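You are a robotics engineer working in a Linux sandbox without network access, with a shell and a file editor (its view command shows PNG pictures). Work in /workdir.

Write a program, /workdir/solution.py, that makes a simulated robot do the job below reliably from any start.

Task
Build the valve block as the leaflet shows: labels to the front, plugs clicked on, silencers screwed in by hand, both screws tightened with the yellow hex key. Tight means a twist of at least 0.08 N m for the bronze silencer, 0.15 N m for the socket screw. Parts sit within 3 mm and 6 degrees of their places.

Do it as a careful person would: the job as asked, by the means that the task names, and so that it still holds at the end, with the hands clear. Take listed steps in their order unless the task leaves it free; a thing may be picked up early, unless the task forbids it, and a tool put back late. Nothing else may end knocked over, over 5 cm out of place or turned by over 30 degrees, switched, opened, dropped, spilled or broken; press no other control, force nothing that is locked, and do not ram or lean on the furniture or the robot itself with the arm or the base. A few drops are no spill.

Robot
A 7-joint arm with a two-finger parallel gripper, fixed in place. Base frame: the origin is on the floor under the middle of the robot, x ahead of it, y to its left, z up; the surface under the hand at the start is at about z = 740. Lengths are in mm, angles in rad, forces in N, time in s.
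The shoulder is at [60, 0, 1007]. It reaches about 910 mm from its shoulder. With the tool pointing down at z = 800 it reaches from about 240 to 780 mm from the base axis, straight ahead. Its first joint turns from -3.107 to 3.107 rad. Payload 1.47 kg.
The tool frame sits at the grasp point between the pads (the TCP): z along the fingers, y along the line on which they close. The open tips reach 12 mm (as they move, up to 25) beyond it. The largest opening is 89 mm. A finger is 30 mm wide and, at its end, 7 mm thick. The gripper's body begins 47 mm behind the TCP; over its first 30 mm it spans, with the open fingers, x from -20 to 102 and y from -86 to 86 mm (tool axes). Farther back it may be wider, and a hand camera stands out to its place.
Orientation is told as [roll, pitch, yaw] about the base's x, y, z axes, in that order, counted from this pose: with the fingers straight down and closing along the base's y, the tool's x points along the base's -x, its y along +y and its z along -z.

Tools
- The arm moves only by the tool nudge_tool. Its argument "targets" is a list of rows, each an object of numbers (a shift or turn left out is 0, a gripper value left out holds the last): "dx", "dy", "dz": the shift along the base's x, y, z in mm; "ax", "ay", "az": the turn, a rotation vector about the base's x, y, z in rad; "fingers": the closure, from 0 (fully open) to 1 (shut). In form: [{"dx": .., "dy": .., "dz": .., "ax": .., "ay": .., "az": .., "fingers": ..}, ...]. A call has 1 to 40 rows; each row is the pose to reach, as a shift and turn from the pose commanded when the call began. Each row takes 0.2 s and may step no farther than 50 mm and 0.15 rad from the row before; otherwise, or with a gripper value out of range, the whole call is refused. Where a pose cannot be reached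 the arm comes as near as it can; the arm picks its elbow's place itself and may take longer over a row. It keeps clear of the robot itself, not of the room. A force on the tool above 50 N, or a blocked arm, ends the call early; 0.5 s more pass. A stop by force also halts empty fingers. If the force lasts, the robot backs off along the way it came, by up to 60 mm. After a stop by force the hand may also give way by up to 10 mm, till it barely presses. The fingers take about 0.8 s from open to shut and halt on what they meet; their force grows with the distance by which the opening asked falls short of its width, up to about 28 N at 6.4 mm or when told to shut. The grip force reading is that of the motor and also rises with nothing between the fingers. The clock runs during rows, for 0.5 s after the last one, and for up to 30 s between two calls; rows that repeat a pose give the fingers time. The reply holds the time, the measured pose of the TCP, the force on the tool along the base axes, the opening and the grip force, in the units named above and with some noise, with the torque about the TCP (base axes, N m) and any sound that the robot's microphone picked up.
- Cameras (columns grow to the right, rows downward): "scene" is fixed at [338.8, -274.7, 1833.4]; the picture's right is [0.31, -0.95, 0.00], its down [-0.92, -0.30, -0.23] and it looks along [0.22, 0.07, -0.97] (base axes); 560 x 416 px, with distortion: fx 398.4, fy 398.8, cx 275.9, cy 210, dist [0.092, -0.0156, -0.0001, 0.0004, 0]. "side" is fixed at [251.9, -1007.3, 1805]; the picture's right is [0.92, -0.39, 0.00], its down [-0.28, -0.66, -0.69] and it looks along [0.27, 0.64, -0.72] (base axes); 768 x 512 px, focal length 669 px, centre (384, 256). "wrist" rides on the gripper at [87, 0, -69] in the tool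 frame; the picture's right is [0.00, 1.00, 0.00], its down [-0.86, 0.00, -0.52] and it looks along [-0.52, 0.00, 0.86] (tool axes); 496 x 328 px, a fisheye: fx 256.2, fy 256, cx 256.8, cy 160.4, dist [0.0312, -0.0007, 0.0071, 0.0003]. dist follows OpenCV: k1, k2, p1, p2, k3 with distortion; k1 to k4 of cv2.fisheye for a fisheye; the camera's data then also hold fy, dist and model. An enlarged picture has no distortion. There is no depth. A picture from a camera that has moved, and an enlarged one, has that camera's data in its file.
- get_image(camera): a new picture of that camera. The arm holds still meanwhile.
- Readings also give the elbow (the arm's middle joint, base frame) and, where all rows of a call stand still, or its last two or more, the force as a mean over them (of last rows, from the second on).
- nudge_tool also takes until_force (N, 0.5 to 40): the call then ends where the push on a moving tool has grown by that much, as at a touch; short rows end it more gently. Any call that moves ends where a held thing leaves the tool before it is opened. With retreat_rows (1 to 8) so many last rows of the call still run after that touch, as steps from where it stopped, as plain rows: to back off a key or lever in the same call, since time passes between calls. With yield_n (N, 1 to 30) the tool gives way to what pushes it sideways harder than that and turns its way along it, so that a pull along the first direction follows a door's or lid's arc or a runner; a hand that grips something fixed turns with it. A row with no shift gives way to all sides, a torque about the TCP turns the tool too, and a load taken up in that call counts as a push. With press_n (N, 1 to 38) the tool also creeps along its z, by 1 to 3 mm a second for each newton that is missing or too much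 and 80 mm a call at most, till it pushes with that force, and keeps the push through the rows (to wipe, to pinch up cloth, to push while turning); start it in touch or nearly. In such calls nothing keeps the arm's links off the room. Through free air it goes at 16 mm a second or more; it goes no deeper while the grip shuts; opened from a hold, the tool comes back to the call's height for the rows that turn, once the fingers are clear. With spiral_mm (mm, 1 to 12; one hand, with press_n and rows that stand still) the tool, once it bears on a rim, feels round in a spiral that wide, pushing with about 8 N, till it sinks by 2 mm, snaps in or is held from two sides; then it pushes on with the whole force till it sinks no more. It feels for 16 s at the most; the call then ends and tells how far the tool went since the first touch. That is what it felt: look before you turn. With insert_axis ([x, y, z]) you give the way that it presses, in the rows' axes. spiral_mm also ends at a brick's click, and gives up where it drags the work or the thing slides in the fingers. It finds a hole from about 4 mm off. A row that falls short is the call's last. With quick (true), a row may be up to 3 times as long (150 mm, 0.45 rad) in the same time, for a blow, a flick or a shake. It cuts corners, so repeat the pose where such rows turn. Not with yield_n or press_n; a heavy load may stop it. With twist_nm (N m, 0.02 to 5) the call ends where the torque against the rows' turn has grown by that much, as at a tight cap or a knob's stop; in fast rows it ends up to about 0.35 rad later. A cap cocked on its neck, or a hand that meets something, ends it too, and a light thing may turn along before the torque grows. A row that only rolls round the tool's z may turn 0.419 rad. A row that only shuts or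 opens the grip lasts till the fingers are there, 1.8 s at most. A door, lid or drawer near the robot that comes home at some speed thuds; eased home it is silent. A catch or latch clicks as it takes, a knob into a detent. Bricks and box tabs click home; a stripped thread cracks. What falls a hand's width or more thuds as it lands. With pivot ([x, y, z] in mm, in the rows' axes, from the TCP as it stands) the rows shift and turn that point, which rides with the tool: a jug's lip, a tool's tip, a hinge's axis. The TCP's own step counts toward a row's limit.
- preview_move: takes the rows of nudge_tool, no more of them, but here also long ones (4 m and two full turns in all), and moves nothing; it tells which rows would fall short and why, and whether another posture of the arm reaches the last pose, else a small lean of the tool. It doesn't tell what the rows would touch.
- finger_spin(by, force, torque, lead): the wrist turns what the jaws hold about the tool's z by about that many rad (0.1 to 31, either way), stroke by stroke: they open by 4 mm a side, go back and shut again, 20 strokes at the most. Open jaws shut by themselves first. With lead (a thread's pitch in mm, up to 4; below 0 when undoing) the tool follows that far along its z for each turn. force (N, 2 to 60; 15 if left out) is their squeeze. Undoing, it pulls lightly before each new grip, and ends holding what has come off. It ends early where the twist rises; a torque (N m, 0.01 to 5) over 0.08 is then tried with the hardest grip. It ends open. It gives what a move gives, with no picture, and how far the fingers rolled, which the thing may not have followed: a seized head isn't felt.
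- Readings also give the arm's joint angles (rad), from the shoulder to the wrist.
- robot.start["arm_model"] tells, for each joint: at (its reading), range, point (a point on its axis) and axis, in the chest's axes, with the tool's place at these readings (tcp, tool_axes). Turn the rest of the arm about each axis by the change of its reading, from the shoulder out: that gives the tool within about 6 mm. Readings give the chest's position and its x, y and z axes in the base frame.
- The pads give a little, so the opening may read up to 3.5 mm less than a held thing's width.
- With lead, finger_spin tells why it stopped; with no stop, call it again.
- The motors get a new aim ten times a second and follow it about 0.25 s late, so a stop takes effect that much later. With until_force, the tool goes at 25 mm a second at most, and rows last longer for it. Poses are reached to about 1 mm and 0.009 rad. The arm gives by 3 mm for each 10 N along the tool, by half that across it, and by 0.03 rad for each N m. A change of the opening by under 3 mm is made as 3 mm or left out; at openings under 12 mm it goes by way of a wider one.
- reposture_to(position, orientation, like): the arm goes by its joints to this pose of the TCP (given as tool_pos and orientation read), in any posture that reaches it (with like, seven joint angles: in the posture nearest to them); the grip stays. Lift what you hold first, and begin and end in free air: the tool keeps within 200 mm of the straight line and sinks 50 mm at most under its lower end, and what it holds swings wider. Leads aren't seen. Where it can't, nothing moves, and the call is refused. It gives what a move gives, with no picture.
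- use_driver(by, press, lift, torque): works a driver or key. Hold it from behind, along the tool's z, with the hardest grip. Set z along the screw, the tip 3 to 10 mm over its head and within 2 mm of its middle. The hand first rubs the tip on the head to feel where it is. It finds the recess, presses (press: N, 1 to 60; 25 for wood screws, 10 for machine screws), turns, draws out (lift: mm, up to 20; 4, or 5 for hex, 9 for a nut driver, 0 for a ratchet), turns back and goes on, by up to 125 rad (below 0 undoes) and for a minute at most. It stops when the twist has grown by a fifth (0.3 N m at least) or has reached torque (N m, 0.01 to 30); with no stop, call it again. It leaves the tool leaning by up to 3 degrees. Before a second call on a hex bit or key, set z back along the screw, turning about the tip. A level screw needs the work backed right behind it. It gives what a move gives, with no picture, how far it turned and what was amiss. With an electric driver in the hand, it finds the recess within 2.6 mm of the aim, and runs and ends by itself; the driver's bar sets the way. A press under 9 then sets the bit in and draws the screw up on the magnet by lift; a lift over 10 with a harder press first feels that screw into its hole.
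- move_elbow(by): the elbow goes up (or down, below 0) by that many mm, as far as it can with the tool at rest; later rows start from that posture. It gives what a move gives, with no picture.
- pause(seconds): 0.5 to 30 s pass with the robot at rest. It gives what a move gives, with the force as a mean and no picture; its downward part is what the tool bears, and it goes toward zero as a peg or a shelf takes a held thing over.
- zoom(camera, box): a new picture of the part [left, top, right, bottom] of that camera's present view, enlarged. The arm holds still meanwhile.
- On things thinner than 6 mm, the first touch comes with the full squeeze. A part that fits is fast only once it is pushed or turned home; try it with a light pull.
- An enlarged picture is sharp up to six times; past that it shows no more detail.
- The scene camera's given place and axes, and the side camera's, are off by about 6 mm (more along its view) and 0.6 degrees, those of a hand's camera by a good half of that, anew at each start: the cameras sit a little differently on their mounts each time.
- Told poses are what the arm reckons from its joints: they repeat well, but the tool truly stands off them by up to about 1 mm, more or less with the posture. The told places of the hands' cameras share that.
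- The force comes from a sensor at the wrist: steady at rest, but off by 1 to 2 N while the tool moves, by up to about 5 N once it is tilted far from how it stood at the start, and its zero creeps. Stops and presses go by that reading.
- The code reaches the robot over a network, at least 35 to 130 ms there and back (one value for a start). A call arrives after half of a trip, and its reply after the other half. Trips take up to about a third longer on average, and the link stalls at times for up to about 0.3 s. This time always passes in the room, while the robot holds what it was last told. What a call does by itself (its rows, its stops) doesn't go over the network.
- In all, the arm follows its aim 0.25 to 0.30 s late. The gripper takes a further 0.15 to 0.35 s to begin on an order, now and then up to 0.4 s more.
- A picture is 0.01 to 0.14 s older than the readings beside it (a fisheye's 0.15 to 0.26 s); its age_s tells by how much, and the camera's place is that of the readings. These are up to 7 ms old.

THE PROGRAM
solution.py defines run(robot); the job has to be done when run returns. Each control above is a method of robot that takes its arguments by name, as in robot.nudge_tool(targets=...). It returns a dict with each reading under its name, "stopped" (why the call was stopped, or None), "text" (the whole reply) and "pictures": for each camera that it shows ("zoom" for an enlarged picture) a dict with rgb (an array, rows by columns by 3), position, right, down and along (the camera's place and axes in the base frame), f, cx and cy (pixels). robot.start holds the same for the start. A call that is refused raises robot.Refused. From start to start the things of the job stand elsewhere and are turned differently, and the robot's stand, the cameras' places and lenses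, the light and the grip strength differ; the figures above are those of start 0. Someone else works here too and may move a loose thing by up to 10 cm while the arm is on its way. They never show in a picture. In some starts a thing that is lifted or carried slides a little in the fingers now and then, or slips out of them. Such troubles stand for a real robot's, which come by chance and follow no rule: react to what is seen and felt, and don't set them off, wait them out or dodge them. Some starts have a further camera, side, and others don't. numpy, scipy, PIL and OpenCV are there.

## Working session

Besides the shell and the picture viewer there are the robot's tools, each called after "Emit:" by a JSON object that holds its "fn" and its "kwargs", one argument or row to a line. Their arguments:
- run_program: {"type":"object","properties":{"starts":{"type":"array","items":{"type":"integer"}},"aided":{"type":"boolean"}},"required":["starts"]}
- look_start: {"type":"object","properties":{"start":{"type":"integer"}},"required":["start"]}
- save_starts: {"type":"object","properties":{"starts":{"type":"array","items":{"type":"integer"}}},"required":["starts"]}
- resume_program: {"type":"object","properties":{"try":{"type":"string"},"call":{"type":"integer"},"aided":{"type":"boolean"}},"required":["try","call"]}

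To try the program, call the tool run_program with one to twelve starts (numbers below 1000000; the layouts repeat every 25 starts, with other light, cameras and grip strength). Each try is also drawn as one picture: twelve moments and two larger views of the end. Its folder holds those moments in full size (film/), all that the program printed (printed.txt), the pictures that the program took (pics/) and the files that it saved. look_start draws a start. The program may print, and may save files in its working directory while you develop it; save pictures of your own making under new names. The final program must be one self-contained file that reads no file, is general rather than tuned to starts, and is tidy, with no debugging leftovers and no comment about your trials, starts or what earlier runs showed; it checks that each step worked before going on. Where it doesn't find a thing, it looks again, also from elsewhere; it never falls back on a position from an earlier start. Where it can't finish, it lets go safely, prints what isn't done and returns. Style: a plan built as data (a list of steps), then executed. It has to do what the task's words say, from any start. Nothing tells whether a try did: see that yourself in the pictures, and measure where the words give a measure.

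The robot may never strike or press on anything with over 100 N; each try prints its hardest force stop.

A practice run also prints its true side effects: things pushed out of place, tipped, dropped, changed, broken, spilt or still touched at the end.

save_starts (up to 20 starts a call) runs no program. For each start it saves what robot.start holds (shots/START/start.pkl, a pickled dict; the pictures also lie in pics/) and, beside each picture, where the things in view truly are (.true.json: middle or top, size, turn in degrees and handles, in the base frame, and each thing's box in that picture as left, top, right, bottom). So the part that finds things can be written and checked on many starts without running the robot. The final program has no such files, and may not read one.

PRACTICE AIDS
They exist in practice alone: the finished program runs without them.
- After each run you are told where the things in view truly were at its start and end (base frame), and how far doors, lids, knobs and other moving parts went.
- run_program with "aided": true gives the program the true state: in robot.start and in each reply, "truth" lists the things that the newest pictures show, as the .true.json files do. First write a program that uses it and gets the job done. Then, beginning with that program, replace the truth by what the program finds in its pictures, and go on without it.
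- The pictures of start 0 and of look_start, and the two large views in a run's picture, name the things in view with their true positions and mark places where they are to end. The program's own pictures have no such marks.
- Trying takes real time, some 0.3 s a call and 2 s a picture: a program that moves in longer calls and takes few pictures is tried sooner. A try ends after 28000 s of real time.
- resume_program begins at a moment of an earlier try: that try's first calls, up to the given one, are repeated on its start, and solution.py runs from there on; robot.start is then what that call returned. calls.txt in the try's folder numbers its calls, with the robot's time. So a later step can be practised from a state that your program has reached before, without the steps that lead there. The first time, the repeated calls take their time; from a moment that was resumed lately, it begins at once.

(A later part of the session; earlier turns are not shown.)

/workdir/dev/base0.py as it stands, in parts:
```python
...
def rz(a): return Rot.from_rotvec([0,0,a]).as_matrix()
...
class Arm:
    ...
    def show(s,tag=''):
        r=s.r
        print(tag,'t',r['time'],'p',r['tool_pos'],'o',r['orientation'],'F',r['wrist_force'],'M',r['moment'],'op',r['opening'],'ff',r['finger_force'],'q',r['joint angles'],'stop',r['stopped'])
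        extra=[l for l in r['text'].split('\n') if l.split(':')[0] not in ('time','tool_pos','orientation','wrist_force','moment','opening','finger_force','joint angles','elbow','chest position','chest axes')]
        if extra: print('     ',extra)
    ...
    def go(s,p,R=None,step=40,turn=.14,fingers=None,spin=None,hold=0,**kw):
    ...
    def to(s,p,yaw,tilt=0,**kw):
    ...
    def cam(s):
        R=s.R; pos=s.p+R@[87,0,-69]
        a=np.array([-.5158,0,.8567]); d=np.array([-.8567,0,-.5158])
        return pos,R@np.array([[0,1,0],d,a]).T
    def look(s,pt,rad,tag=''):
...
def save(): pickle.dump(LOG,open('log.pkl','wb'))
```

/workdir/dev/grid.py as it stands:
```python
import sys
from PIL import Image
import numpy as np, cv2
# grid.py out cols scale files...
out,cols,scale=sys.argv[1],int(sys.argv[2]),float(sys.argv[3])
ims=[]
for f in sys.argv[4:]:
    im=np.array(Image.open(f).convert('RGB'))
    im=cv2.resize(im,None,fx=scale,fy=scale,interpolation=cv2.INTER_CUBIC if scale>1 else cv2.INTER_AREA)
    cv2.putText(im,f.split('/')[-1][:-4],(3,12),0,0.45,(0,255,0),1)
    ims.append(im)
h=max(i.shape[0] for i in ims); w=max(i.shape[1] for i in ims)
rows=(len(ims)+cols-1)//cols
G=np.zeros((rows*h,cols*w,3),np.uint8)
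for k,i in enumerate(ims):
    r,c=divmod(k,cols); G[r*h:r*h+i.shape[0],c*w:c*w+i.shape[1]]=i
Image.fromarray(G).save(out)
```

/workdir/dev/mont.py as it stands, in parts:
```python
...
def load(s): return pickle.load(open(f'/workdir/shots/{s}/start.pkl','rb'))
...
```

View /workdir/view/a.png

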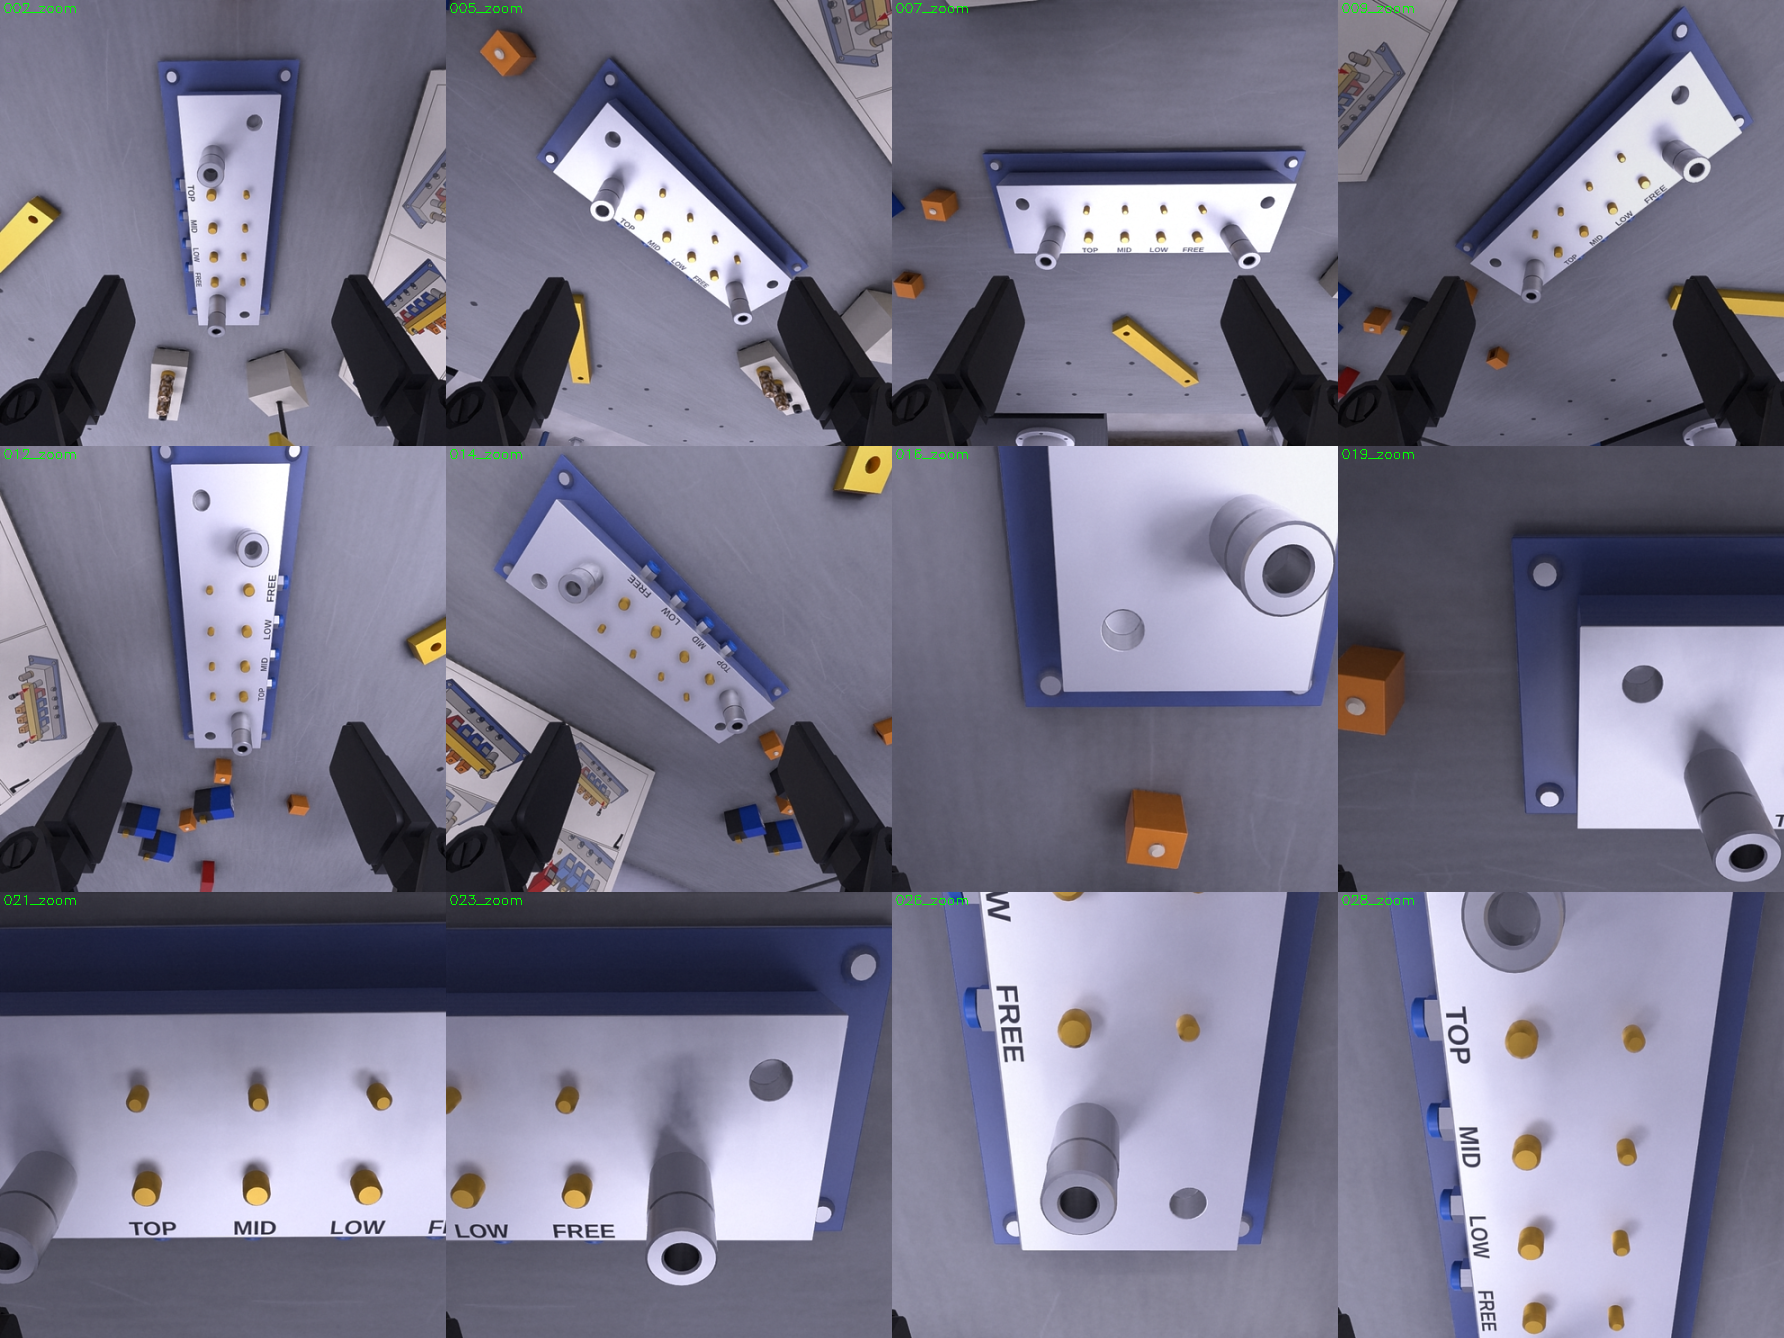

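View /workdir/view/b.png

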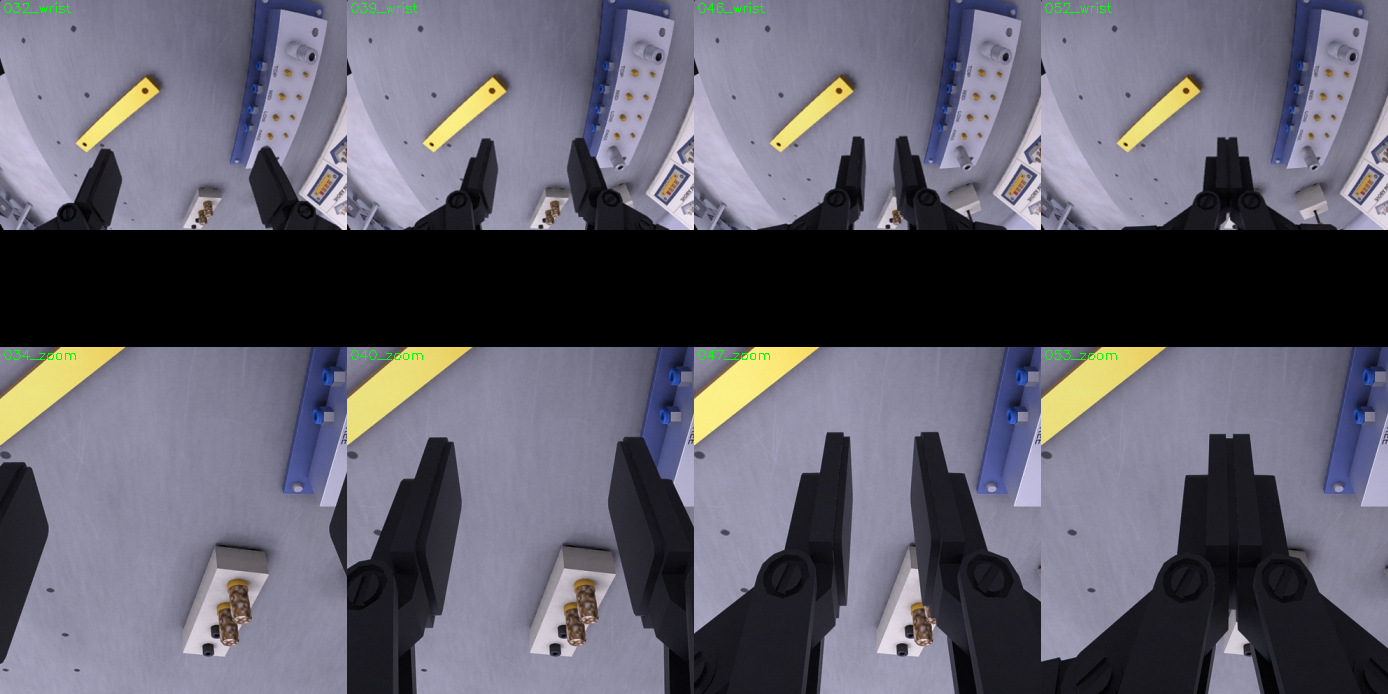

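```bash
cd /workdir; cat > dev/q1.py <<'E'
import pickle, numpy as np, cv2
from PIL import Image
from scipy.spatial.transform import Rotation as Rot
np.set_printoptions(precision=3,suppress=True,linewidth=200)
L=pickle.load(open('runs/004_start0/log.pkl','rb'))
for l in L[:14]:
    p=l['pic']; C=np.array([p['right'],p['down'],p['along']]).T
    print(l['tag'], l['R'].T@(p['position']-l['p']), (l['R'].T@C).ravel()[[0,1,2,3,5,8]], p['f'],p['cx'],p['cy'],l.get('box'))
def proj(p,X):
    C=np.array([p['right'],p['down'],p['along']]); v=(X-p['position'])@C.T
    return v[...,:2]/v[...,2:]*p['f']+[p['cx'],p['cy']]
def ray(p,u):
    C=np.array([p['right'],p['down'],p['along']]); d=np.array([(u[0]-p['cx'])/p['f'],(u[1]-p['cy'])/p['f'],1])@C
    return p['position'],d/np.linalg.norm(d)
def tri(obs):
    A=np.zeros((3,3));b=np.zeros(3)
    for i,u in obs:
        u=(np.array(u)-[446*(i%4),446*(i//4)])/0.9
        o,d=ray(L[i]['pic'],u); P=np.eye(3)-np.outer(d,d); A+=P;b+=P@o
    return np.linalg.solve(A,b)
print('portL',tri([(0,(254,122)),(1,(613,139)),(2,(1022,203)),(3,(1495,262)),(4,(209,735)),(6,(1122,629)),(7,(1642,684))]))
print('portR',tri([(0,(244,314)),(1,(772,284)),(2,(1267,202)),(3,(1680,94)),(4,(201,499)),(9,(770,1080)),(10,(1188,1203))]))
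print('postL',tri([(0,(210,174)),(1,(602,210)),(2,(1045,261)),(3,(1531,295)),(4,(242,748)),(6,(1288,568)),(7,(1747,856))]))
print('postR',tri([(0,(216,331)),(1,(742,318)),(2,(1249,260)),(3,(1696,169)),(4,(253,549)),(9,(681,1257)),(10,(1078,1203))]))
print('blockBL',tri([(0,(280,95)),(1,(608,102)),(2,(998,184)),(6,(1063,691)),(7,(1579,626))]))
print('blockFL',tri([(0,(178,96)),(1,(553,171)),(2,(1014,253)),(7,(1578,828))]))
print('blockBR',tri([(2,(1296,184)),(3,(1690,52)),(4,(171,463)),(9,(848,1015)),(10,(1237,1249))]))
print('blockFR',tri([(2,(1270,252)),(4,(290,463)),(9,(812,1240)),(10,(1023,1249))]))
print('plateBL',tri([(0,(299,61)),(1,(611,59)),(2,(985,153)),(6,(1026,706)),(7,(1513,538))]))
print('plateFL',tri([(0,(160,61)),(1,(538,159)),(7,(1526,813))]))
print('plateBR',tri([(2,(1304,151)),(3,(1685,8)),(10,(1261,1243))]))
print('pinF1',tri([(8,(145,1196)),(11,(1521,1043)),(2,(1088,239))]),'pinB1',tri([(8,(136,1104)),(11,(1635,1042)),(2,(1086,210))]))
print('pinF4',tri([(9,(574,1197)),(10,(1073,1032)),(2,(1198,239))]),'pinB4',tri([(9,(565,1105)),(10,(1189,1032)),(2,(1203,210))]))
E
python3 dev/q1.py
```

```text
man-90 [ 86.478   0.26  -69.354] [-0.    -0.856 -0.517  1.    -0.001  0.856] 282.9 248.4 243.6 [np.float64(90.2206019105299), 0, np.float64(422.9088332319318), np.float64(324.99495922442054)]
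man-135 [ 86.478   0.267 -69.102] [-0.001 -0.856 -0.517  1.    -0.002  0.856] 285.3 247.4 245.6 [np.float64(91.0759678488227), 0, np.float64(423.06705714253377), np.float64(323.10918579818406)]
man180 [ 86.586   0.348 -69.622] [ 0.    -0.856 -0.517  1.    -0.001  0.856] 282.4 245.3 244.6 [np.float64(90.80854177683113), 0, np.float64(424.7209332664826), np.float64(324.23189090814094)]
man135 [ 86.833   0.079 -69.3  ] [-0.    -0.856 -0.518  1.    -0.     0.855] 284.7 251.4 244.5 [np.float64(89.32774387497875), 0, np.float64(421.45614037208395), np.float64(323.8766258503376)]
man90 [ 86.979   0.067 -69.353] [ 0.    -0.855 -0.518  1.     0.002  0.855] 284.7 245.4 244.7 [np.float64(92.18902463177466), 0, np.float64(424.4545307337401), np.float64(324.4649913814842)]
man45 [ 87.05   -0.119 -69.649] [ 0.001 -0.856 -0.517  1.     0.001  0.856] 283.5 248.4 244.6 [np.float64(90.25803173132385), 0, np.float64(423.35864986917477), np.float64(324.1348516641672)]
cl90 [ 86.74    0.037 -69.327] [-0.001 -0.855 -0.518  1.     0.     0.855] 598.1 250.1 335.6 [np.float64(162.24395205186545), np.float64(35.047098240245475), np.float64(350.23790396943593), np.float64(223.04105015781596)]
cl180 [ 86.599   0.411 -68.8  ] [-0.001 -0.855 -0.518  1.    -0.002  0.855] 599.2 250.0 334.3 [np.float64(162.3707380392356), np.float64(35.7459667028709), np.float64(349.88733257380784), np.float64(223.26256123744312)]
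cl180 [ 86.861  -0.387 -69.174] [ 0.    -0.855 -0.518  1.    -0.001  0.855] 595.7 251.4 331.3 [np.float64(161.09812539761333), np.float64(35.806116784608164), np.float64(349.94141763088027), np.float64(224.64940901787514)]
cl180 [ 86.808  -0.074 -69.14 ] [ 0.001 -0.856 -0.518  1.    -0.     0.856] 598.1 247.2 335.4 [np.float64(163.12324678361279), np.float64(35.20012315176153), np.float64(351.2684318039909), np.float64(223.34530817213965)]
cl-90 [ 86.601   0.029 -69.4  ] [-0.001 -0.857 -0.515  1.    -0.002  0.857] 599.2 250.0 332.9 [np.float64(162.4221949403841), np.float64(36.11456718850965), np.float64(350.1585891214445), np.float64(223.85096136957006)]
cl-90 [ 86.8     0.256 -68.9  ] [-0.002 -0.856 -0.517  1.    -0.001  0.856] 599.9 247.3 330.1 [np.float64(162.81436246275064), np.float64(37.15173177130298), np.float64(350.5800932812492), np.float64(224.91746258980157)]
f89 [ 86.561   0.082 -69.573] [-0.    -0.857 -0.516  1.    -0.001  0.857] 256.2 256.8 160.4 None
fz89 [ 86.561   0.082 -69.573] [-0.    -0.857 -0.516  1.    -0.001  0.857] 521.7 249.9 50.7 None
portL [656.72  -80.413 778.16 ]
portR [ 659.097 -285.266  778.945]
postL [ 626.403 -104.939  816.426]
postR [ 628.917 -261.229  817.411]
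blockBL [674.799 -62.636 777.083]
blockFL [607.828 -63.923 780.352]
blockBR [ 674.415 -302.63   780.535]
blockFR [ 605.274 -303.729  779.209]
plateBL [691.832 -43.067 746.899]
plateFL [594.291 -44.398 755.738]
plateBR [ 692.868 -319.085  755.252]
pinF1 [ 627.193 -135.075  785.799] pinB1 [ 655.599 -134.888  785.258]
pinF4 [ 628.184 -231.06   789.   ] pinB4 [ 655.991 -230.913  788.183]
```

```bash
cd /workdir; cat > dev/q2.py <<'E'
import pickle, numpy as np
np.set_printoptions(precision=4,suppress=True,linewidth=200)
A=[]
for s in range(25):
    d=pickle.load(open(f'shots/{s}/start.pkl','rb')); m=d['arm_model']; p=d['pictures']['wrist']
    R=np.array(m['tool_axes']).T; t=np.array(m['tcp'])+[0,0,1007]
    C=np.array([p['right'],p['down'],p['along']]).T
    A.append(np.r_[R.T@(p['position']-t),(R.T@C).T.ravel(), t-d['tool_pos'], np.array(m['at'])-d['joint angles']])
    if s<4: print(A[-1][:15]); print(np.array(m['point']).ravel())
A=np.array(A); print(A.mean(0)); print(A.std(0))
E
python3 dev/q2.py
```

```text
[ 86.8416  -0.1347 -69.3479   0.       1.      -0.0011  -0.8565  -0.0006  -0.5163  -0.5163   0.0009   0.8565  -0.2      0.       0.    ]
[ 60.    0.    0.   60.    0.    0.    5.3 -75.5 277.8  54.2 -61.6 291.2 384.6  55.5 271.  384.6  55.5 271.  455.   84.  174. ]
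[ 86.6585  -0.081  -69.2521   0.0004   1.      -0.0001  -0.8559   0.0003  -0.517   -0.517    0.0003   0.8559   0.       0.1      0.    ]
[ 60.    0.    0.   60.    0.    0.   71.5  14.4 292.4 103.7  55.8 289.1 317.3 330.7 335.  317.3 330.7 335.  364.  390.8 238.1]
[ 87.207    0.2774 -69.1913  -0.0006   1.       0.0006  -0.8553  -0.0002  -0.518   -0.518   -0.0008   0.8553   0.1     -0.1      0.1   ]
[ 60.    0.    0.   60.    0.    0.   65.3   7.1 292.9  95.5  50.1 291.3 297.  337.4 302.1 297.  337.4 302.1 340.7 399.6 205.1]
[ 86.2691   0.1808 -69.2139   0.0017   1.       0.0006  -0.856    0.0018  -0.5171  -0.5171   0.0003   0.856   -0.1     -0.2     -0.2   ]
[  60.     0.     0.    60.     0.     0.    41.1   13.8  292.1   84.6  -15.3  296.3  375.3 -209.8  265.3  375.3 -209.8  265.3  438.4 -252.1  168.3]
[ 86.641    0.1095 -69.2432   0.0001   1.       0.0001  -0.8559   0.0001  -0.5172  -0.5172  -0.       0.8559  -0.008   -0.088    0.028   -0.0001   0.0003  -0.       0.       0.0002   0.0002   0.0001]
[0.2585 0.2179 0.1058 0.001  0.     0.0007 0.0004 0.0009 0.0007 0.0007 0.0008 0.0004 0.1262 0.1032 0.104  0.0006 0.0005 0.0006 0.0006 0.0006 0.0006 0.0005]
```

```bash
cd /workdir; mkdir -p src; cat > src/a_geom.py <<'E'
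"""Builds the valve block: silencers, valves, blanking block, plugs, clamp bar and screws.

Lengths are in mm, angles in rad. A pose is a 4 x 4 matrix. The job is the list PLAN at the end of the file.
"""
import itertools
import math

import cv2
import numpy as np
from scipy.optimize import least_squares
from scipy.spatial.transform import Rotation

# ---------------------------------------------------------------- poses

X, Y, Z = np.eye(3)


def turn(vector):
    return cv2.Rodrigues(np.asarray(vector, float))[0]


def turn_of(matrix):
    return Rotation.from_matrix(matrix[:3, :3]).as_rotvec()


def pose(place=(0, 0, 0), axes=None):
    result = np.eye(4)
    result[:3, 3] = place
    if axes is not None:
        result[:3, :3] = axes
    return result


def invert(frame):
    return pose(-frame[:3, :3].T @ frame[:3, 3], frame[:3, :3].T)


def carry(frame, points):
    return np.asarray(points, float) @ frame[:3, :3].T + frame[:3, 3]


def shifted(frame, by):
    return pose(frame[:3, 3] + by, frame[:3, :3])


def twist(six):
    return pose(six[:3], turn(six[3:]))


def twist_of(frame):
    return np.r_[frame[:3, 3], turn_of(frame)]


def wrap(angle, period=2 * math.pi):
    return (angle + period / 2) % period - period / 2


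def heading(vector):
    return math.atan2(vector[1], vector[0])


def norm(vector):
    return float(np.linalg.norm(vector))


E
cat > src/b_shape.py <<'E'
# ---------------------------------------------------------------- shapes

CORNERS = np.array(list(itertools.product((0, 1), repeat=3)))


class Shape:
    """A rigid thing made of boxes (low corner, high corner) and upright rods (x, y, radius, foot, top).

    Rings (x, y, z, radius) are the rims of holes: they show in a picture but hide nothing.
    """

    def __init__(self, boxes=(), rods=(), rings=()):
        self.boxes = np.array(boxes, float).reshape(-1, 2, 3)
        self.rods = np.array(rods, float).reshape(-1, 5)
        self.rings = np.array(rings, float).reshape(-1, 4)
        angles = np.arange(12) * math.pi / 6
        self.hull = np.array([low + corner * (high - low) for low, high in self.boxes for corner in CORNERS] +
                             [(x + r * math.cos(a), y + r * math.sin(a), z)
                              for x, y, r, *ends in self.rods for z in ends for a in angles])
        self.middle = (self.hull.min(0) + self.hull.max(0)) / 2
        self.radius = np.linalg.norm(self.hull - self.middle, axis=1).max()

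    def edges(self, eye, spacing):
        """Points on all edges and outlines as seen from the eye, with the edges' directions."""
        points, ways = [], []

        def line(start, end):
            length = norm(end - start)
            count = int(length / spacing)
            if count:
                points.append(start + np.outer((np.arange(count) + 0.5) / count, end - start))
                ways.append(np.tile((end - start) / length, (count, 1)))

        def circle(x, y, z, radius):
            count = max(8, int(2 * math.pi * radius / spacing))
            angles = np.arange(count) * 2 * math.pi / count
            points.append(np.c_[x + radius * np.cos(angles), y + radius * np.sin(angles), np.full(count, z)])
            ways.append(np.c_[-np.sin(angles), np.cos(angles), np.zeros(count)])

        for low, high in self.boxes:
            for corner, axis in itertools.product(CORNERS, range(3)):
                if not corner[axis]:
                    start = low + corner * (high - low)
                    line(start, start + np.eye(3)[axis] * (high - low))
        for x, y, radius, foot, top in self.rods:
            circle(x, y, foot, radius)
            circle(x, y, top, radius)
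            off = eye[:2] - (x, y)
            if norm(off) > radius:
                for side in (-1, 1):
                    angle = heading(off) + side * math.acos(radius / norm(off))
                    rim = (x + radius * math.cos(angle), y + radius * math.sin(angle))
                    line(np.array([*rim, foot]), np.array([*rim, top]))
        for ring in self.rings:
            circle(*ring)
        return np.vstack(points), np.vstack(ways)

    def hides(self, points, eye, grown):
        """Which of the points the shape, grown by a margin, hides from the eye."""
        rays = eye - points
        rays[np.abs(rays) < 1e-9] = 1e-9
        hidden = np.zeros(len(points), bool)
        for low, high in self.boxes:
            first, second = (low - grown - points) / rays, (high + grown - points) / rays
            enter, leave = np.minimum(first, second).max(1), np.maximum(first, second).min(1)
            hidden |= np.maximum(enter, 0) < np.minimum(leave, 1)
        square = (rays[:, :2] ** 2).sum(1)
        for x, y, radius, foot, top in self.rods:
            off = points[:, :2] - (x, y)
            nearest = -(off * rays[:, :2]).sum(1) / square
            chord = nearest ** 2 - ((off ** 2).sum(1) - (radius + grown) ** 2) / square
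            half = np.sqrt(np.maximum(chord, 0))
            first, second = (foot - grown - points[:, 2]) / rays[:, 2], (top + grown - points[:, 2]) / rays[:, 2]
            enter = np.maximum(nearest - half, np.minimum(first, second))
            leave = np.minimum(nearest + half, np.maximum(first, second))
            hidden |= np.maximum(enter, 0) < np.minimum(leave, 1)
        return hidden

    def distance(self, points):
        """How far each point is from the shape; 0 inside it."""
        nearest = np.full(len(points), np.inf)
        for low, high in self.boxes:
            outside = np.maximum(np.maximum(low - points, points - high), 0)
            nearest = np.minimum(nearest, np.linalg.norm(outside, axis=1))
        for x, y, radius, foot, top in self.rods:
            across = np.maximum(np.hypot(points[:, 0] - x, points[:, 1] - y) - radius, 0)
            along = np.maximum(np.maximum(foot - points[:, 2], points[:, 2] - top), 0)
            nearest = np.minimum(nearest, np.hypot(across, along))
        return nearest


def block(x, y, foot, top, at=(0, 0)):
    return (at[0] - x / 2, at[1] - y / 2, foot), (at[0] + x / 2, at[1] + y / 2, top)


E
cat > dev/vis0.py <<'E'
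import sys,pickle
exec(open('/workdir/src/a_geom.py').read()); exec(open('/workdir/src/b_shape.py').read())
from PIL import Image
np.set_printoptions(precision=3,suppress=True,linewidth=200)
MOUNT=pose((86.65,0.1,-69.25),np.array([[0,1,0],[-0.8559,0,-0.5172],[-0.5172,0,0.8559]]).T)
class View:
    def __init__(s,pic,cam=None):
        s.rgb=pic['rgb']; s.f=pic['f']; s.c=np.array([pic['cx'],pic['cy']])
        s.told=pose(pic['position'],np.array([pic['right'],pic['down'],pic['along']]).T)
        s.cam=s.told if cam is None else cam
        s.img=cv2.GaussianBlur(np.sqrt(s.rgb.astype(np.float32)+8)*16,(0,0),0.7)
    def proj(s,P):
        v=carry(invert(s.cam),P); return v[...,:2]/v[...,2:]*s.f+s.c
def measure(v,P,W,rng):
    u=v.proj(P); t=v.proj(P+W*0.1)-u; t/=np.linalg.norm(t,axis=1)[:,None]+1e-12; n=np.c_[-t[:,1],t[:,0]]
    k=np.arange(-rng-1,rng+1.01,0.5)
    prof=0
    for a in (-1.5,0,1.5):
        g=(u[:,None]+n[:,None]*k[None,:,None]+t[:,None]*a).astype(np.float32)
        prof=prof+cv2.remap(v.img,g[...,0],g[...,1],cv2.INTER_LINEAR,borderMode=cv2.BORDER_REPLICATE)/3
    G=np.linalg.norm(prof[:,2:]-prof[:,:-2],axis=2); kk=k[1:-1]
    pk=(G[:,1:-1]>G[:,:-2])&(G[:,1:-1]>=G[:,2:])
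    sc=np.where(pk,G[:,1:-1]*np.exp(-0.5*(kk[1:-1]/(rng*0.7))**2),0)
    i=sc.argmax(1)+1; r=np.arange(len(P)); a,b,c=G[r,i-1],G[r,i],G[r,i+1]
    off=kk[i]+0.25*(a-c)/np.minimum(a-2*b+c,-1e-6)
    ok=(sc.max(1)>0)&(b>3)&(u>3).all(1)&(u<np.array(v.rgb.shape[1::-1])-4).all(1)
    return u+n*off[:,None],n,np.where(ok,b,0)
def visible(shape,T,v,spacing):
    eye=carry(invert(T),v.cam[:3,3]); P,W=shape.edges(eye,spacing)
    return ~shape.hides(P,eye,-0.15),P,W
def draw(v,items,scale=2):
    im=cv2.resize(v.rgb,None,fx=scale,fy=scale,interpolation=cv2.INTER_CUBIC)
    for shape,T in items:
        d=norm(T[:3,3]-v.cam[:3,3])
        ok,P,W=visible(shape,T,v,3*d/v.f)
        for p in v.proj(carry(T,P[ok])):
            if abs(p).max()<5000: cv2.circle(im,tuple(np.round(((p+0.5)*scale-0.5)*16).astype(int)),10,(0,255,0),-1,cv2.LINE_AA,4)
    return im
E
cat > dev/q3.py <<'E'
exec(open('/workdir/dev/vis0.py').read())
L=pickle.load(open('runs/004_start0/log.pkl','rb'))[:12]
D=dict(bx=240,by=70,bh=30,px=276,py=100,ph=6,pitch=32,yf=-13,yb=15,rf=3.5,rb=2.3,hp=8,hb=8,postx=78,posty=-13,postr=9,posth=38,holer=4.7,portx=102,porty=17,portr=5.2,boltx=129,bolty=41,boltr=4,bolth=3)
def build(d):
    xs=(np.arange(4)-1.5)*d['pitch']
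    return Shape([block(d['bx'],d['by'],-d['bh'],0),block(d['px'],d['py'],-d['bh']-d['ph'],-d['bh'])],
      [(x,d['yf'],d['rf'],0,d['hp']) for x in xs]+[(x,d['yb'],d['rb'],0,d['hb']) for x in xs]+[(s*d['postx'],d['posty'],d['postr'],0,d['posth']) for s in (-1,1)]+[(s*d['boltx'],t*d['bolty'],d['boltr'],-d['bh'],-d['bh']+d['bolth']) for s in (-1,1) for t in (-1,1)],
      [(s*d['postx'],d['posty'],d['posth'],d['holer']) for s in (-1,1)]+[(s*d['portx'],d['porty'],0,d['portr']) for s in (-1,1)])
names=list(D)
V=[View(l['pic']) for l in L]
T0=pose((641,-183,778),turn(Z*math.radians(-89.4)))
Ts=[T0.copy() for v in V]
def pts(d,eye,sp,ref):
    return build(d).edges(eye,sp)
# sample counts must stay fixed under small changes of the dims
for it,rng in enumerate([12,12,9,7,5,4,3,3,2,2,2]):
    sh=build(D); obs=[]
    Js=[];rs=[]
    nv=len(V); nd=len(names)
    for k,(v,T) in enumerate(zip(V,Ts)):
        sp=1.0371 if k>=6 else 2.0371
        ok,P,W=visible(sh,T,v,sp); eye=carry(invert(T),v.cam[:3,3])
        u,n,g=measure(v,carry(T,P),W@T[:3,:3].T,rng); ok&=g>0
        f=lambda PP,TT:((v.proj(carry(TT,PP[ok]))-u[ok])*n[ok]).sum(1)
        r=f(P,T); J=np.zeros((len(r),nd+6*nv))
        for j in range(6):
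            e=np.zeros(6); e[j]=1e-4; J[:,nd+6*k+j]=(f(P,T@twist(e))-r)/1e-4
        for j,nm in enumerate(names):
            d=dict(D); d[nm]+=1e-5; P2=build(d).edges(eye,sp)[0]
            if len(P2)==len(P): J[:,j]=(f(P2,T)-r)/1e-5
        w=np.minimum(g[ok],20)/20/(1+(r/(rng*0.25))**2)
        Js.append(J*np.sqrt(w)[:,None]); rs.append(r*np.sqrt(w))
    J=np.vstack(Js); r=np.concatenate(rs)
    pr=np.r_[np.full(nd,1e4 if it<2 else 3),np.tile([1,1,1,300,300,300],nv)*1.0]; pr[names.index('pitch')]=1e4
    dx=-np.linalg.solve(J.T@J+np.diag(pr**2),J.T@r)
    for j,nm in enumerate(names): D[nm]+=dx[j]
    Ts=[T@twist(dx[nd+6*k:nd+6*k+6]) for k,T in enumerate(Ts)]
    print(it,len(r),np.sqrt((r**2).mean()))
print({k:round(float(x),2) for k,x in D.items()})
for T in Ts: print(twist_of(invert(T0)@T))
pickle.dump((D,Ts),open('dev/q3.pkl','wb'))
sh=build(D)
Image.fromarray(np.vstack([np.hstack([draw(V[i],[(sh,Ts[i])],1.6) for i in r]) for r in ((3,6),(9,10))])).save('view/a.png')
E
python3 dev/q3.py
```

```text
0 11631 2.1679883107484264
1 11893 2.0219682195463617
2 11694 1.4558980330686273
3 11542 1.0447002560309024
4 11418 0.7298516813482936
5 11581 0.5667417125315714
6 12470 0.41970422458864953
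7 12940 0.3864303776889986
8 11542 0.26248504775234255
9 11517 0.24624238856185363
10 11482 0.23912173907910814
{'bx': 239.61, 'by': 69.31, 'bh': 30.64, 'px': 279.7, 'py': 103.68, 'ph': -0.0, 'pitch': 32.0, 'yf': -14.17, 'yb': 13.71, 'rf': 3.84, 'rb': 2.56, 'hp': 7.75, 'hb': 6.52, 'postx': 77.95, 'posty': -12.1, 'postr': 8.78, 'posth': 37.51, 'holer': 4.21, 'portx': 101.93, 'porty': 17.7, 'portr': 5.7, 'boltx': 130.08, 'bolty': 41.78, 'boltr': 3.45, 'bolth': 4.28}
[-3.619  3.681  2.455  0.003  0.005 -0.002]
[-0.025  3.088  2.117  0.001 -0.001 -0.002]
[ 2.46  -0.439  2.379 -0.013 -0.005 -0.003]
[ 1.148 -3.887  2.69  -0.008 -0.003 -0.004]
[-2.616 -5.014 -4.411  0.068  0.037 -0.004]
[ -1.162   1.464 -10.993   0.038   0.025   0.01 ]
[-1.017 -4.081 -5.172  0.005 -0.009 -0.008]
[ 2.064 -0.241  2.677 -0.008 -0.012 -0.003]
[ 1.811 -0.258  2.941  0.009 -0.007 -0.004]
[ 1.839 -0.969  2.957  0.01  -0.002 -0.005]
[-3.748  2.454  2.5    0.003  0.003 -0.005]
[  2.937  -0.26  -11.137  -0.02    0.033   0.005]
```

View /workdir/view/a.png

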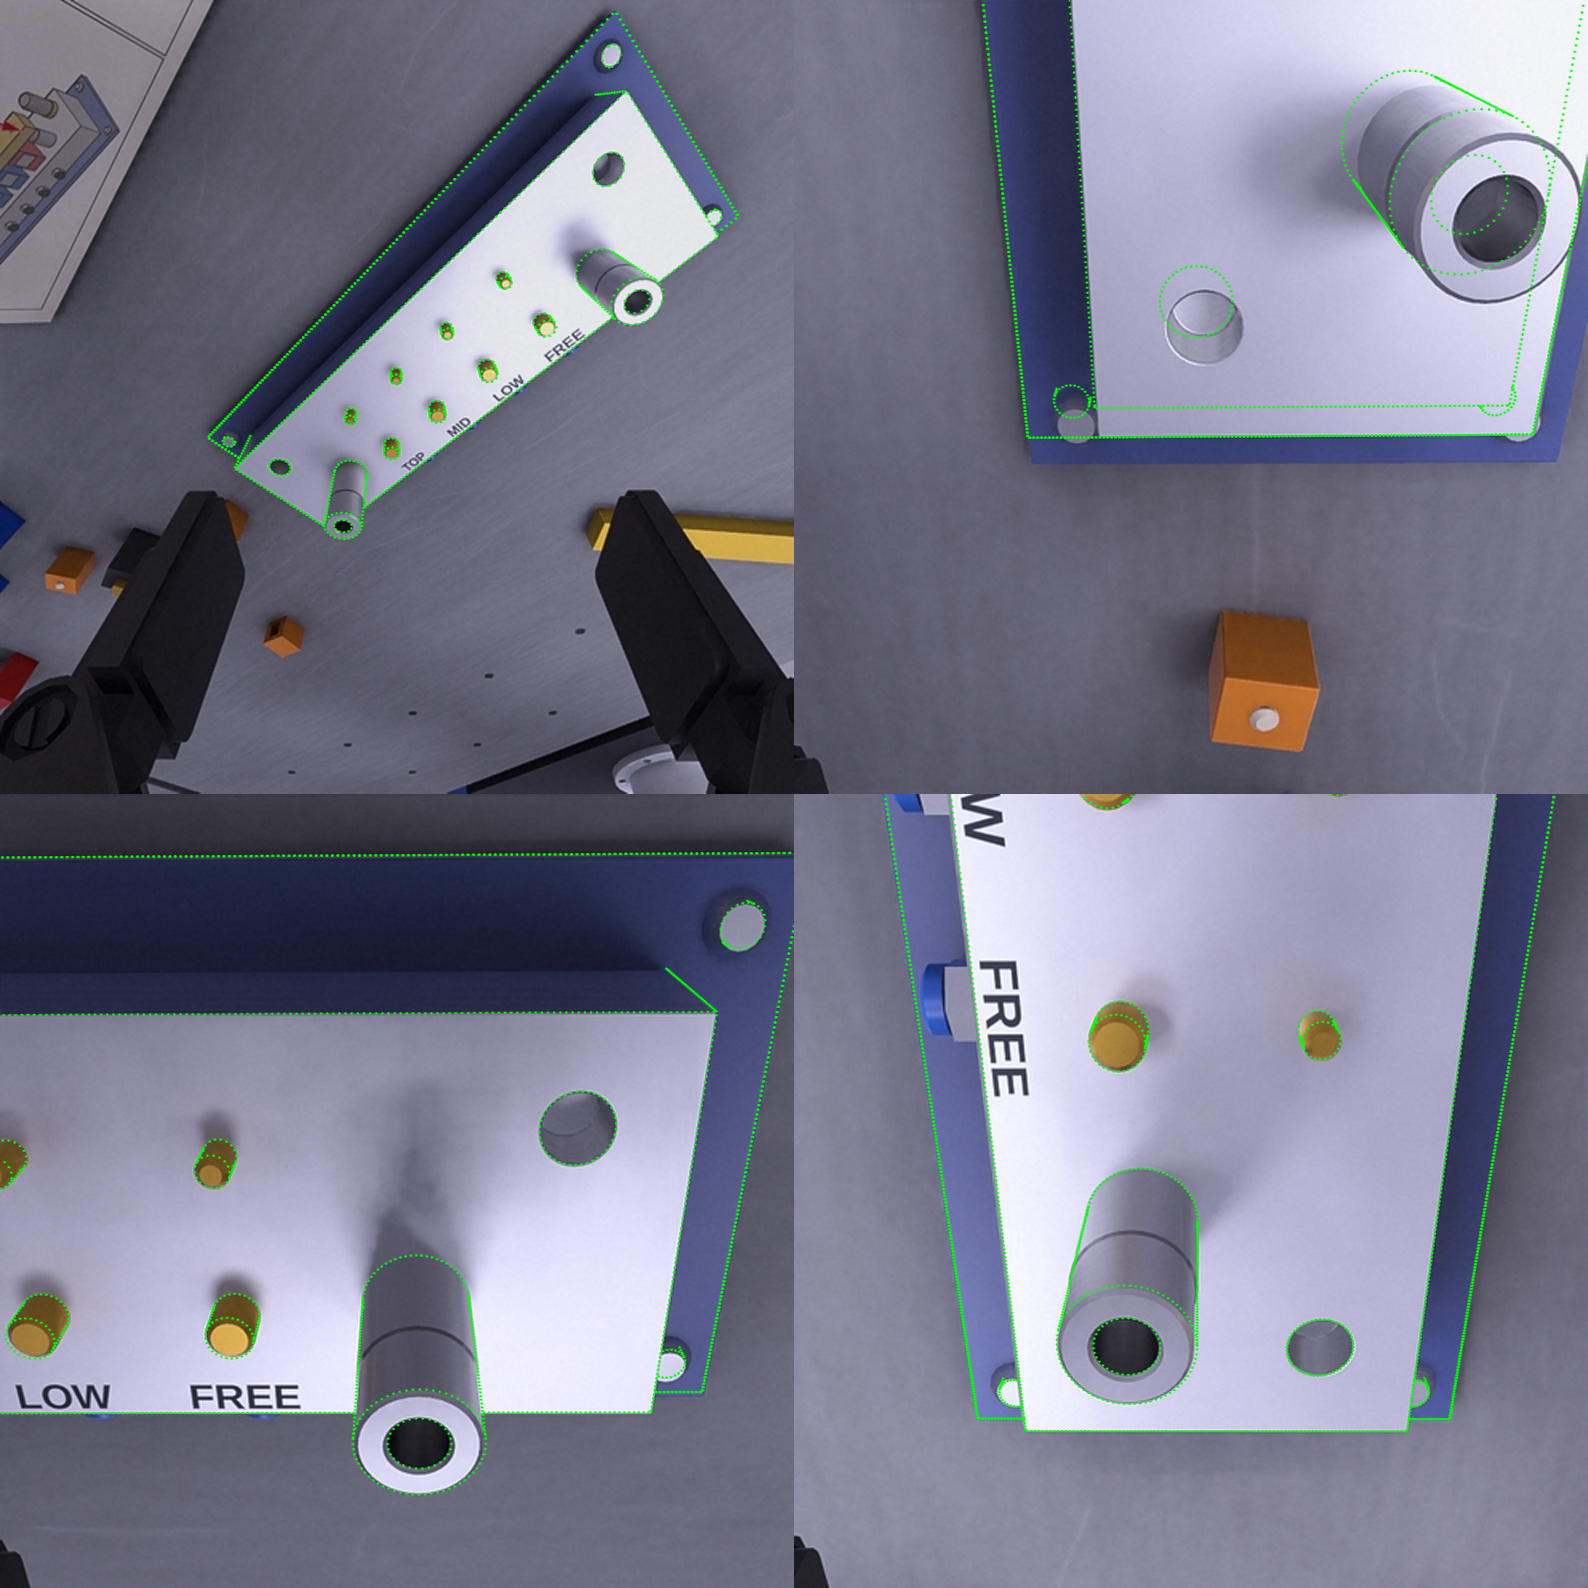

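```bash
cd /workdir; cat > dev/q4.py <<'E'
src=open('/workdir/dev/q3.py').read()
exec(src[:src.index('# sample counts')])
D,Ts=pickle.load(open('dev/q3.pkl','rb'))
D.update(ph=6,bh=30,by=70,bx=240)
def handeye(idx,tolds,verbose=True):
    def res(x):
        C=twist(x[:6]); M=T0@twist(x[6:]); out=[]
        for i in idx:
            seen=invert(V[i].cam)@Ts[i]
            e=invert(M)@tolds[i]@C@seen
            c=carry(invert(M),tolds[i][:3,3]+tolds[i][:3,2]*170)
            out.append(np.r_[(carry(e,c)-c)/0.3,turn_of(e)/0.003])
        return np.r_[np.concatenate(out),x[:3]/4,x[3:6]/0.006,(x[8]+0)/1,x[9:11]/0.002]
    s=least_squares(res,np.zeros(12))
    if verbose: print('C',s.x[:6],'M',s.x[6:]); print((s.fun[:6*len(idx)].reshape(-1,6)*[.3,.3,.3,3,3,3]).round(2))
    return twist(s.x[:6]),T0@twist(s.x[6:])
told=[v.told for v in V]
C,M=handeye([0,1,2,3,7,8,9,10],told,False)
for v in V: v.cam=v.told@C
Ts=[M.copy() for v in V]
loop=src[src.index('for it,rng'):src.index("print({k:round")].replace('[12,12,9,7,5,4,3,3,2,2,2]','[6,5,4,3,3,2,2,2,2]').replace("    print(it,len(r),np.sqrt((r**2).mean()))\n","")
exec(loop)
print({k:round(float(x),2) for k,x in D.items()})
C,M=handeye(range(12),told)
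C2,M2=handeye(range(12),[pose(l['p'],l['R'])@MOUNT for l in L])
pickle.dump((D,C,M),open('dev/q4.pkl','wb'))
E
python3 dev/q4.py
```

```text
{'bx': 239.71, 'by': 69.47, 'bh': 30.28, 'px': 279.77, 'py': 103.89, 'ph': 0.22, 'pitch': 32.0, 'yf': -14.24, 'yb': 13.82, 'rf': 3.94, 'rb': 2.55, 'hp': 6.84, 'hb': 6.67, 'postx': 77.96, 'posty': -12.08, 'postr': 8.79, 'posth': 37.62, 'holer': 4.28, 'portx': 101.95, 'porty': 17.74, 'portr': 5.71, 'boltx': 130.06, 'bolty': 41.95, 'boltr': 3.44, 'bolth': 3.92}
C [-3.301 -0.684  2.117 -0.002 -0.008  0.001] M [-2.822 -1.301  0.096 -0.002  0.    -0.009]
[[ 0.24 -0.25  0.26  0.17  1.96  1.87]
 [-0.07 -0.06 -0.13 -1.15  0.59  1.7 ]
 [ 0.27  0.11 -0.1  -9.06  1.16  1.18]
 [-0.12  0.24  0.26 -3.87  2.87 -0.46]
 [ 0.15  0.26  0.45 -0.79 -0.73 -2.97]
 [ 0.05 -0.02  0.1  -1.41  0.51  2.3 ]
 [-0.34  0.25  0.27 -0.26  3.65  0.09]
 [ 0.41 -0.56 -0.86 -2.82 -5.96  1.26]
 [ 0.16  0.08  0.28  9.4  -0.5  -0.57]
 [ 0.13 -0.23  0.64 10.05  3.63 -1.13]
 [ 0.08 -0.49 -0.27 -0.08  0.75 -1.83]
 [-0.96  0.65 -0.9  -2.42 -2.16 -0.36]]
C [-3.359 -0.731  1.98  -0.002 -0.008  0.001] M [-2.795 -1.126  0.163 -0.001 -0.001 -0.008]
[[ 0.04 -0.39  0.25  0.76  2.16  1.7 ]
 [-0.17  0.04  0.07 -0.78 -0.04  2.11]
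 [ 0.06  0.11 -0.44 -9.99  1.2   0.64]
 [-0.09  0.18  0.13 -3.63  3.11 -0.43]
 [ 0.12  0.44  0.26  0.45 -1.25 -3.55]
 [-0.18  0.15 -0.2  -0.88  0.77  1.32]
 [-0.16  0.2   0.2   0.39  3.11  1.  ]
 [ 0.25 -0.37 -0.41 -2.3  -6.56  1.49]
 [ 0.66 -0.06  0.31  9.69 -0.69 -1.11]
 [ 0.27 -0.4   0.68  9.93  3.44 -2.29]
 [ 0.2  -0.39 -0.29  0.59 -0.63 -1.06]
 [-1.    0.46 -0.55 -2.86 -1.13  1.28]]
```

```bash
cd /workdir; sed -i 's/^LOG=\[\]/LOG=[]\nimport builtins\n_f=open("log.txt","w")\ndef print(*a,**k): builtins.print(*a,file=_f,flush=True)/' dev/base0.py; cat > dev/e2.py <<'E'
def run(robot):
    a=Arm(robot); a.show()
    def view(pt,yaw,h,rad,tag,off=20,tilt=0):
        y=math.radians(yaw); p=np.array(pt,float)+rz(y)@[off,0,0]; p[2]=h
        a.to(p,y,tilt,hold=1); a.show(tag); a.look(pt,rad,tag)
    a.to([600,80,950],-math.pi/2)
    view([658,73,760],-76,840,40,'valve'); view([658,73,760],-140,840,40,'valve'); view([658,73,760],60,840,40,'valve',10)
    view([645,10,753],60,840,22,'plug'); view([645,10,753],130,840,22,'plug')
    view([536,89,749],120,820,22,'plugl',-40); view([536,89,749],-110,820,22,'plugl',-40)
    a.go(a.p+[0,0,60])
    view([676,314,757],-60,830,40,'block'); view([676,314,757],110,830,40,'block')
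    a.go(a.p+[0,0,80]); a.to([450,0,920],math.pi/2)
    view([390,-218,747],100,900,110,'bar',-20); view([451,-169,747],60,810,30,'barend')
    a.go(a.p+[0,0,80]); a.to([450,-400,920],math.pi/2)
    view([542,-484,766],40,900,100,'holder',-20); view([550,-442,778],20,850,42,'sil',-20); view([534,-525,770],20,830,32,'screw');
    a.go(a.p+[0,0,120])
    view([711,-446,801],30,900,70,'key',-70); view([711,-446,801],80,900,70,'key',-70)
    save()
E
cat dev/base0.py dev/e2.py > solution.py
```

```text
(no output)
```

Emit:
{"fn": "run_program", "kwargs": {
  "starts": [0],
  "aided": true
}}

```text
start 0: the program ran to its end; ended at 51 s after 40 calls; force stops 0; side effects: none; picture: runs/005_start0/film.png
truly, at the start (base frame, mm): air valve middle [752.0, 191.0, 760.0], turned -117.0 degrees; air valve middle [770.0, 118.0, 760.0], turned -109.0 degrees; air valve middle [658.0, 73.0, 760.0], turned -76.0 degrees; blanking block middle [676.0, 314.0, 757.0], turned 173.0 degrees; clamp bar middle [390.0, -218.0, 747.0], turned 39.0 degrees; indicator plug middle [536.0, 89.0, 749.0], turned 167.0 degrees; indicator plug middle [698.0, 125.0, 753.0], turned -64.0 degrees; indicator plug middle [645.0, 10.0, 753.0], turned -99.0 degrees; bronze silencer middle [554.0, -422.0, 778.0], turned -101.0 degrees; socket screw middle [538.0, -505.0, 761.0], turned -101.0 degrees; bronze silencer middle [546.0, -463.0, 778.0], turned -101.0 degrees; socket screw middle [531.0, -546.0, 761.0], turned -101.0 degrees
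truly, at the end (base frame, mm): air valve middle [752.0, 191.0, 760.0], turned -117.0 degrees; air valve middle [770.0, 118.0, 760.0], turned -109.0 degrees; air valve middle [658.0, 73.0, 760.0], turned -76.0 degrees; blanking block middle [676.0, 314.0, 757.0], turned 173.0 degrees; clamp bar middle [390.0, -218.0, 747.0], turned 39.0 degrees; indicator plug middle [536.0, 89.0, 749.0], turned 167.0 degrees; indicator plug middle [698.0, 125.0, 753.0], turned -64.0 degrees; indicator plug middle [645.0, 10.0, 753.0], turned -99.0 degrees; bronze silencer middle [554.0, -422.0, 778.0], turned -101.0 degrees; socket screw middle [538.0, -505.0, 761.0], turned -101.0 degrees; bronze silencer middle [546.0, -463.0, 778.0], turned -101.0 degrees; socket screw middle [531.0, -546.0, 761.0], turned -101.0 degrees; parts holder middle [542.0, -484.0, 753.0], turned -101.0 degrees; t-handle hex key middle [711.0, -446.0, 801.0], turned -59.0 degrees; key holder middle [711.0, -446.0, 766.0], turned -59.0 degrees; leaflet middle [899.0, -251.0, 873.0], turned -87.0 degrees
```

```bash
cd /workdir; P=runs/005_start0/pics; python3 dev/grid.py view/a.png 4 0.9 $P/*_zoom.png
```

```text
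(no output)
```

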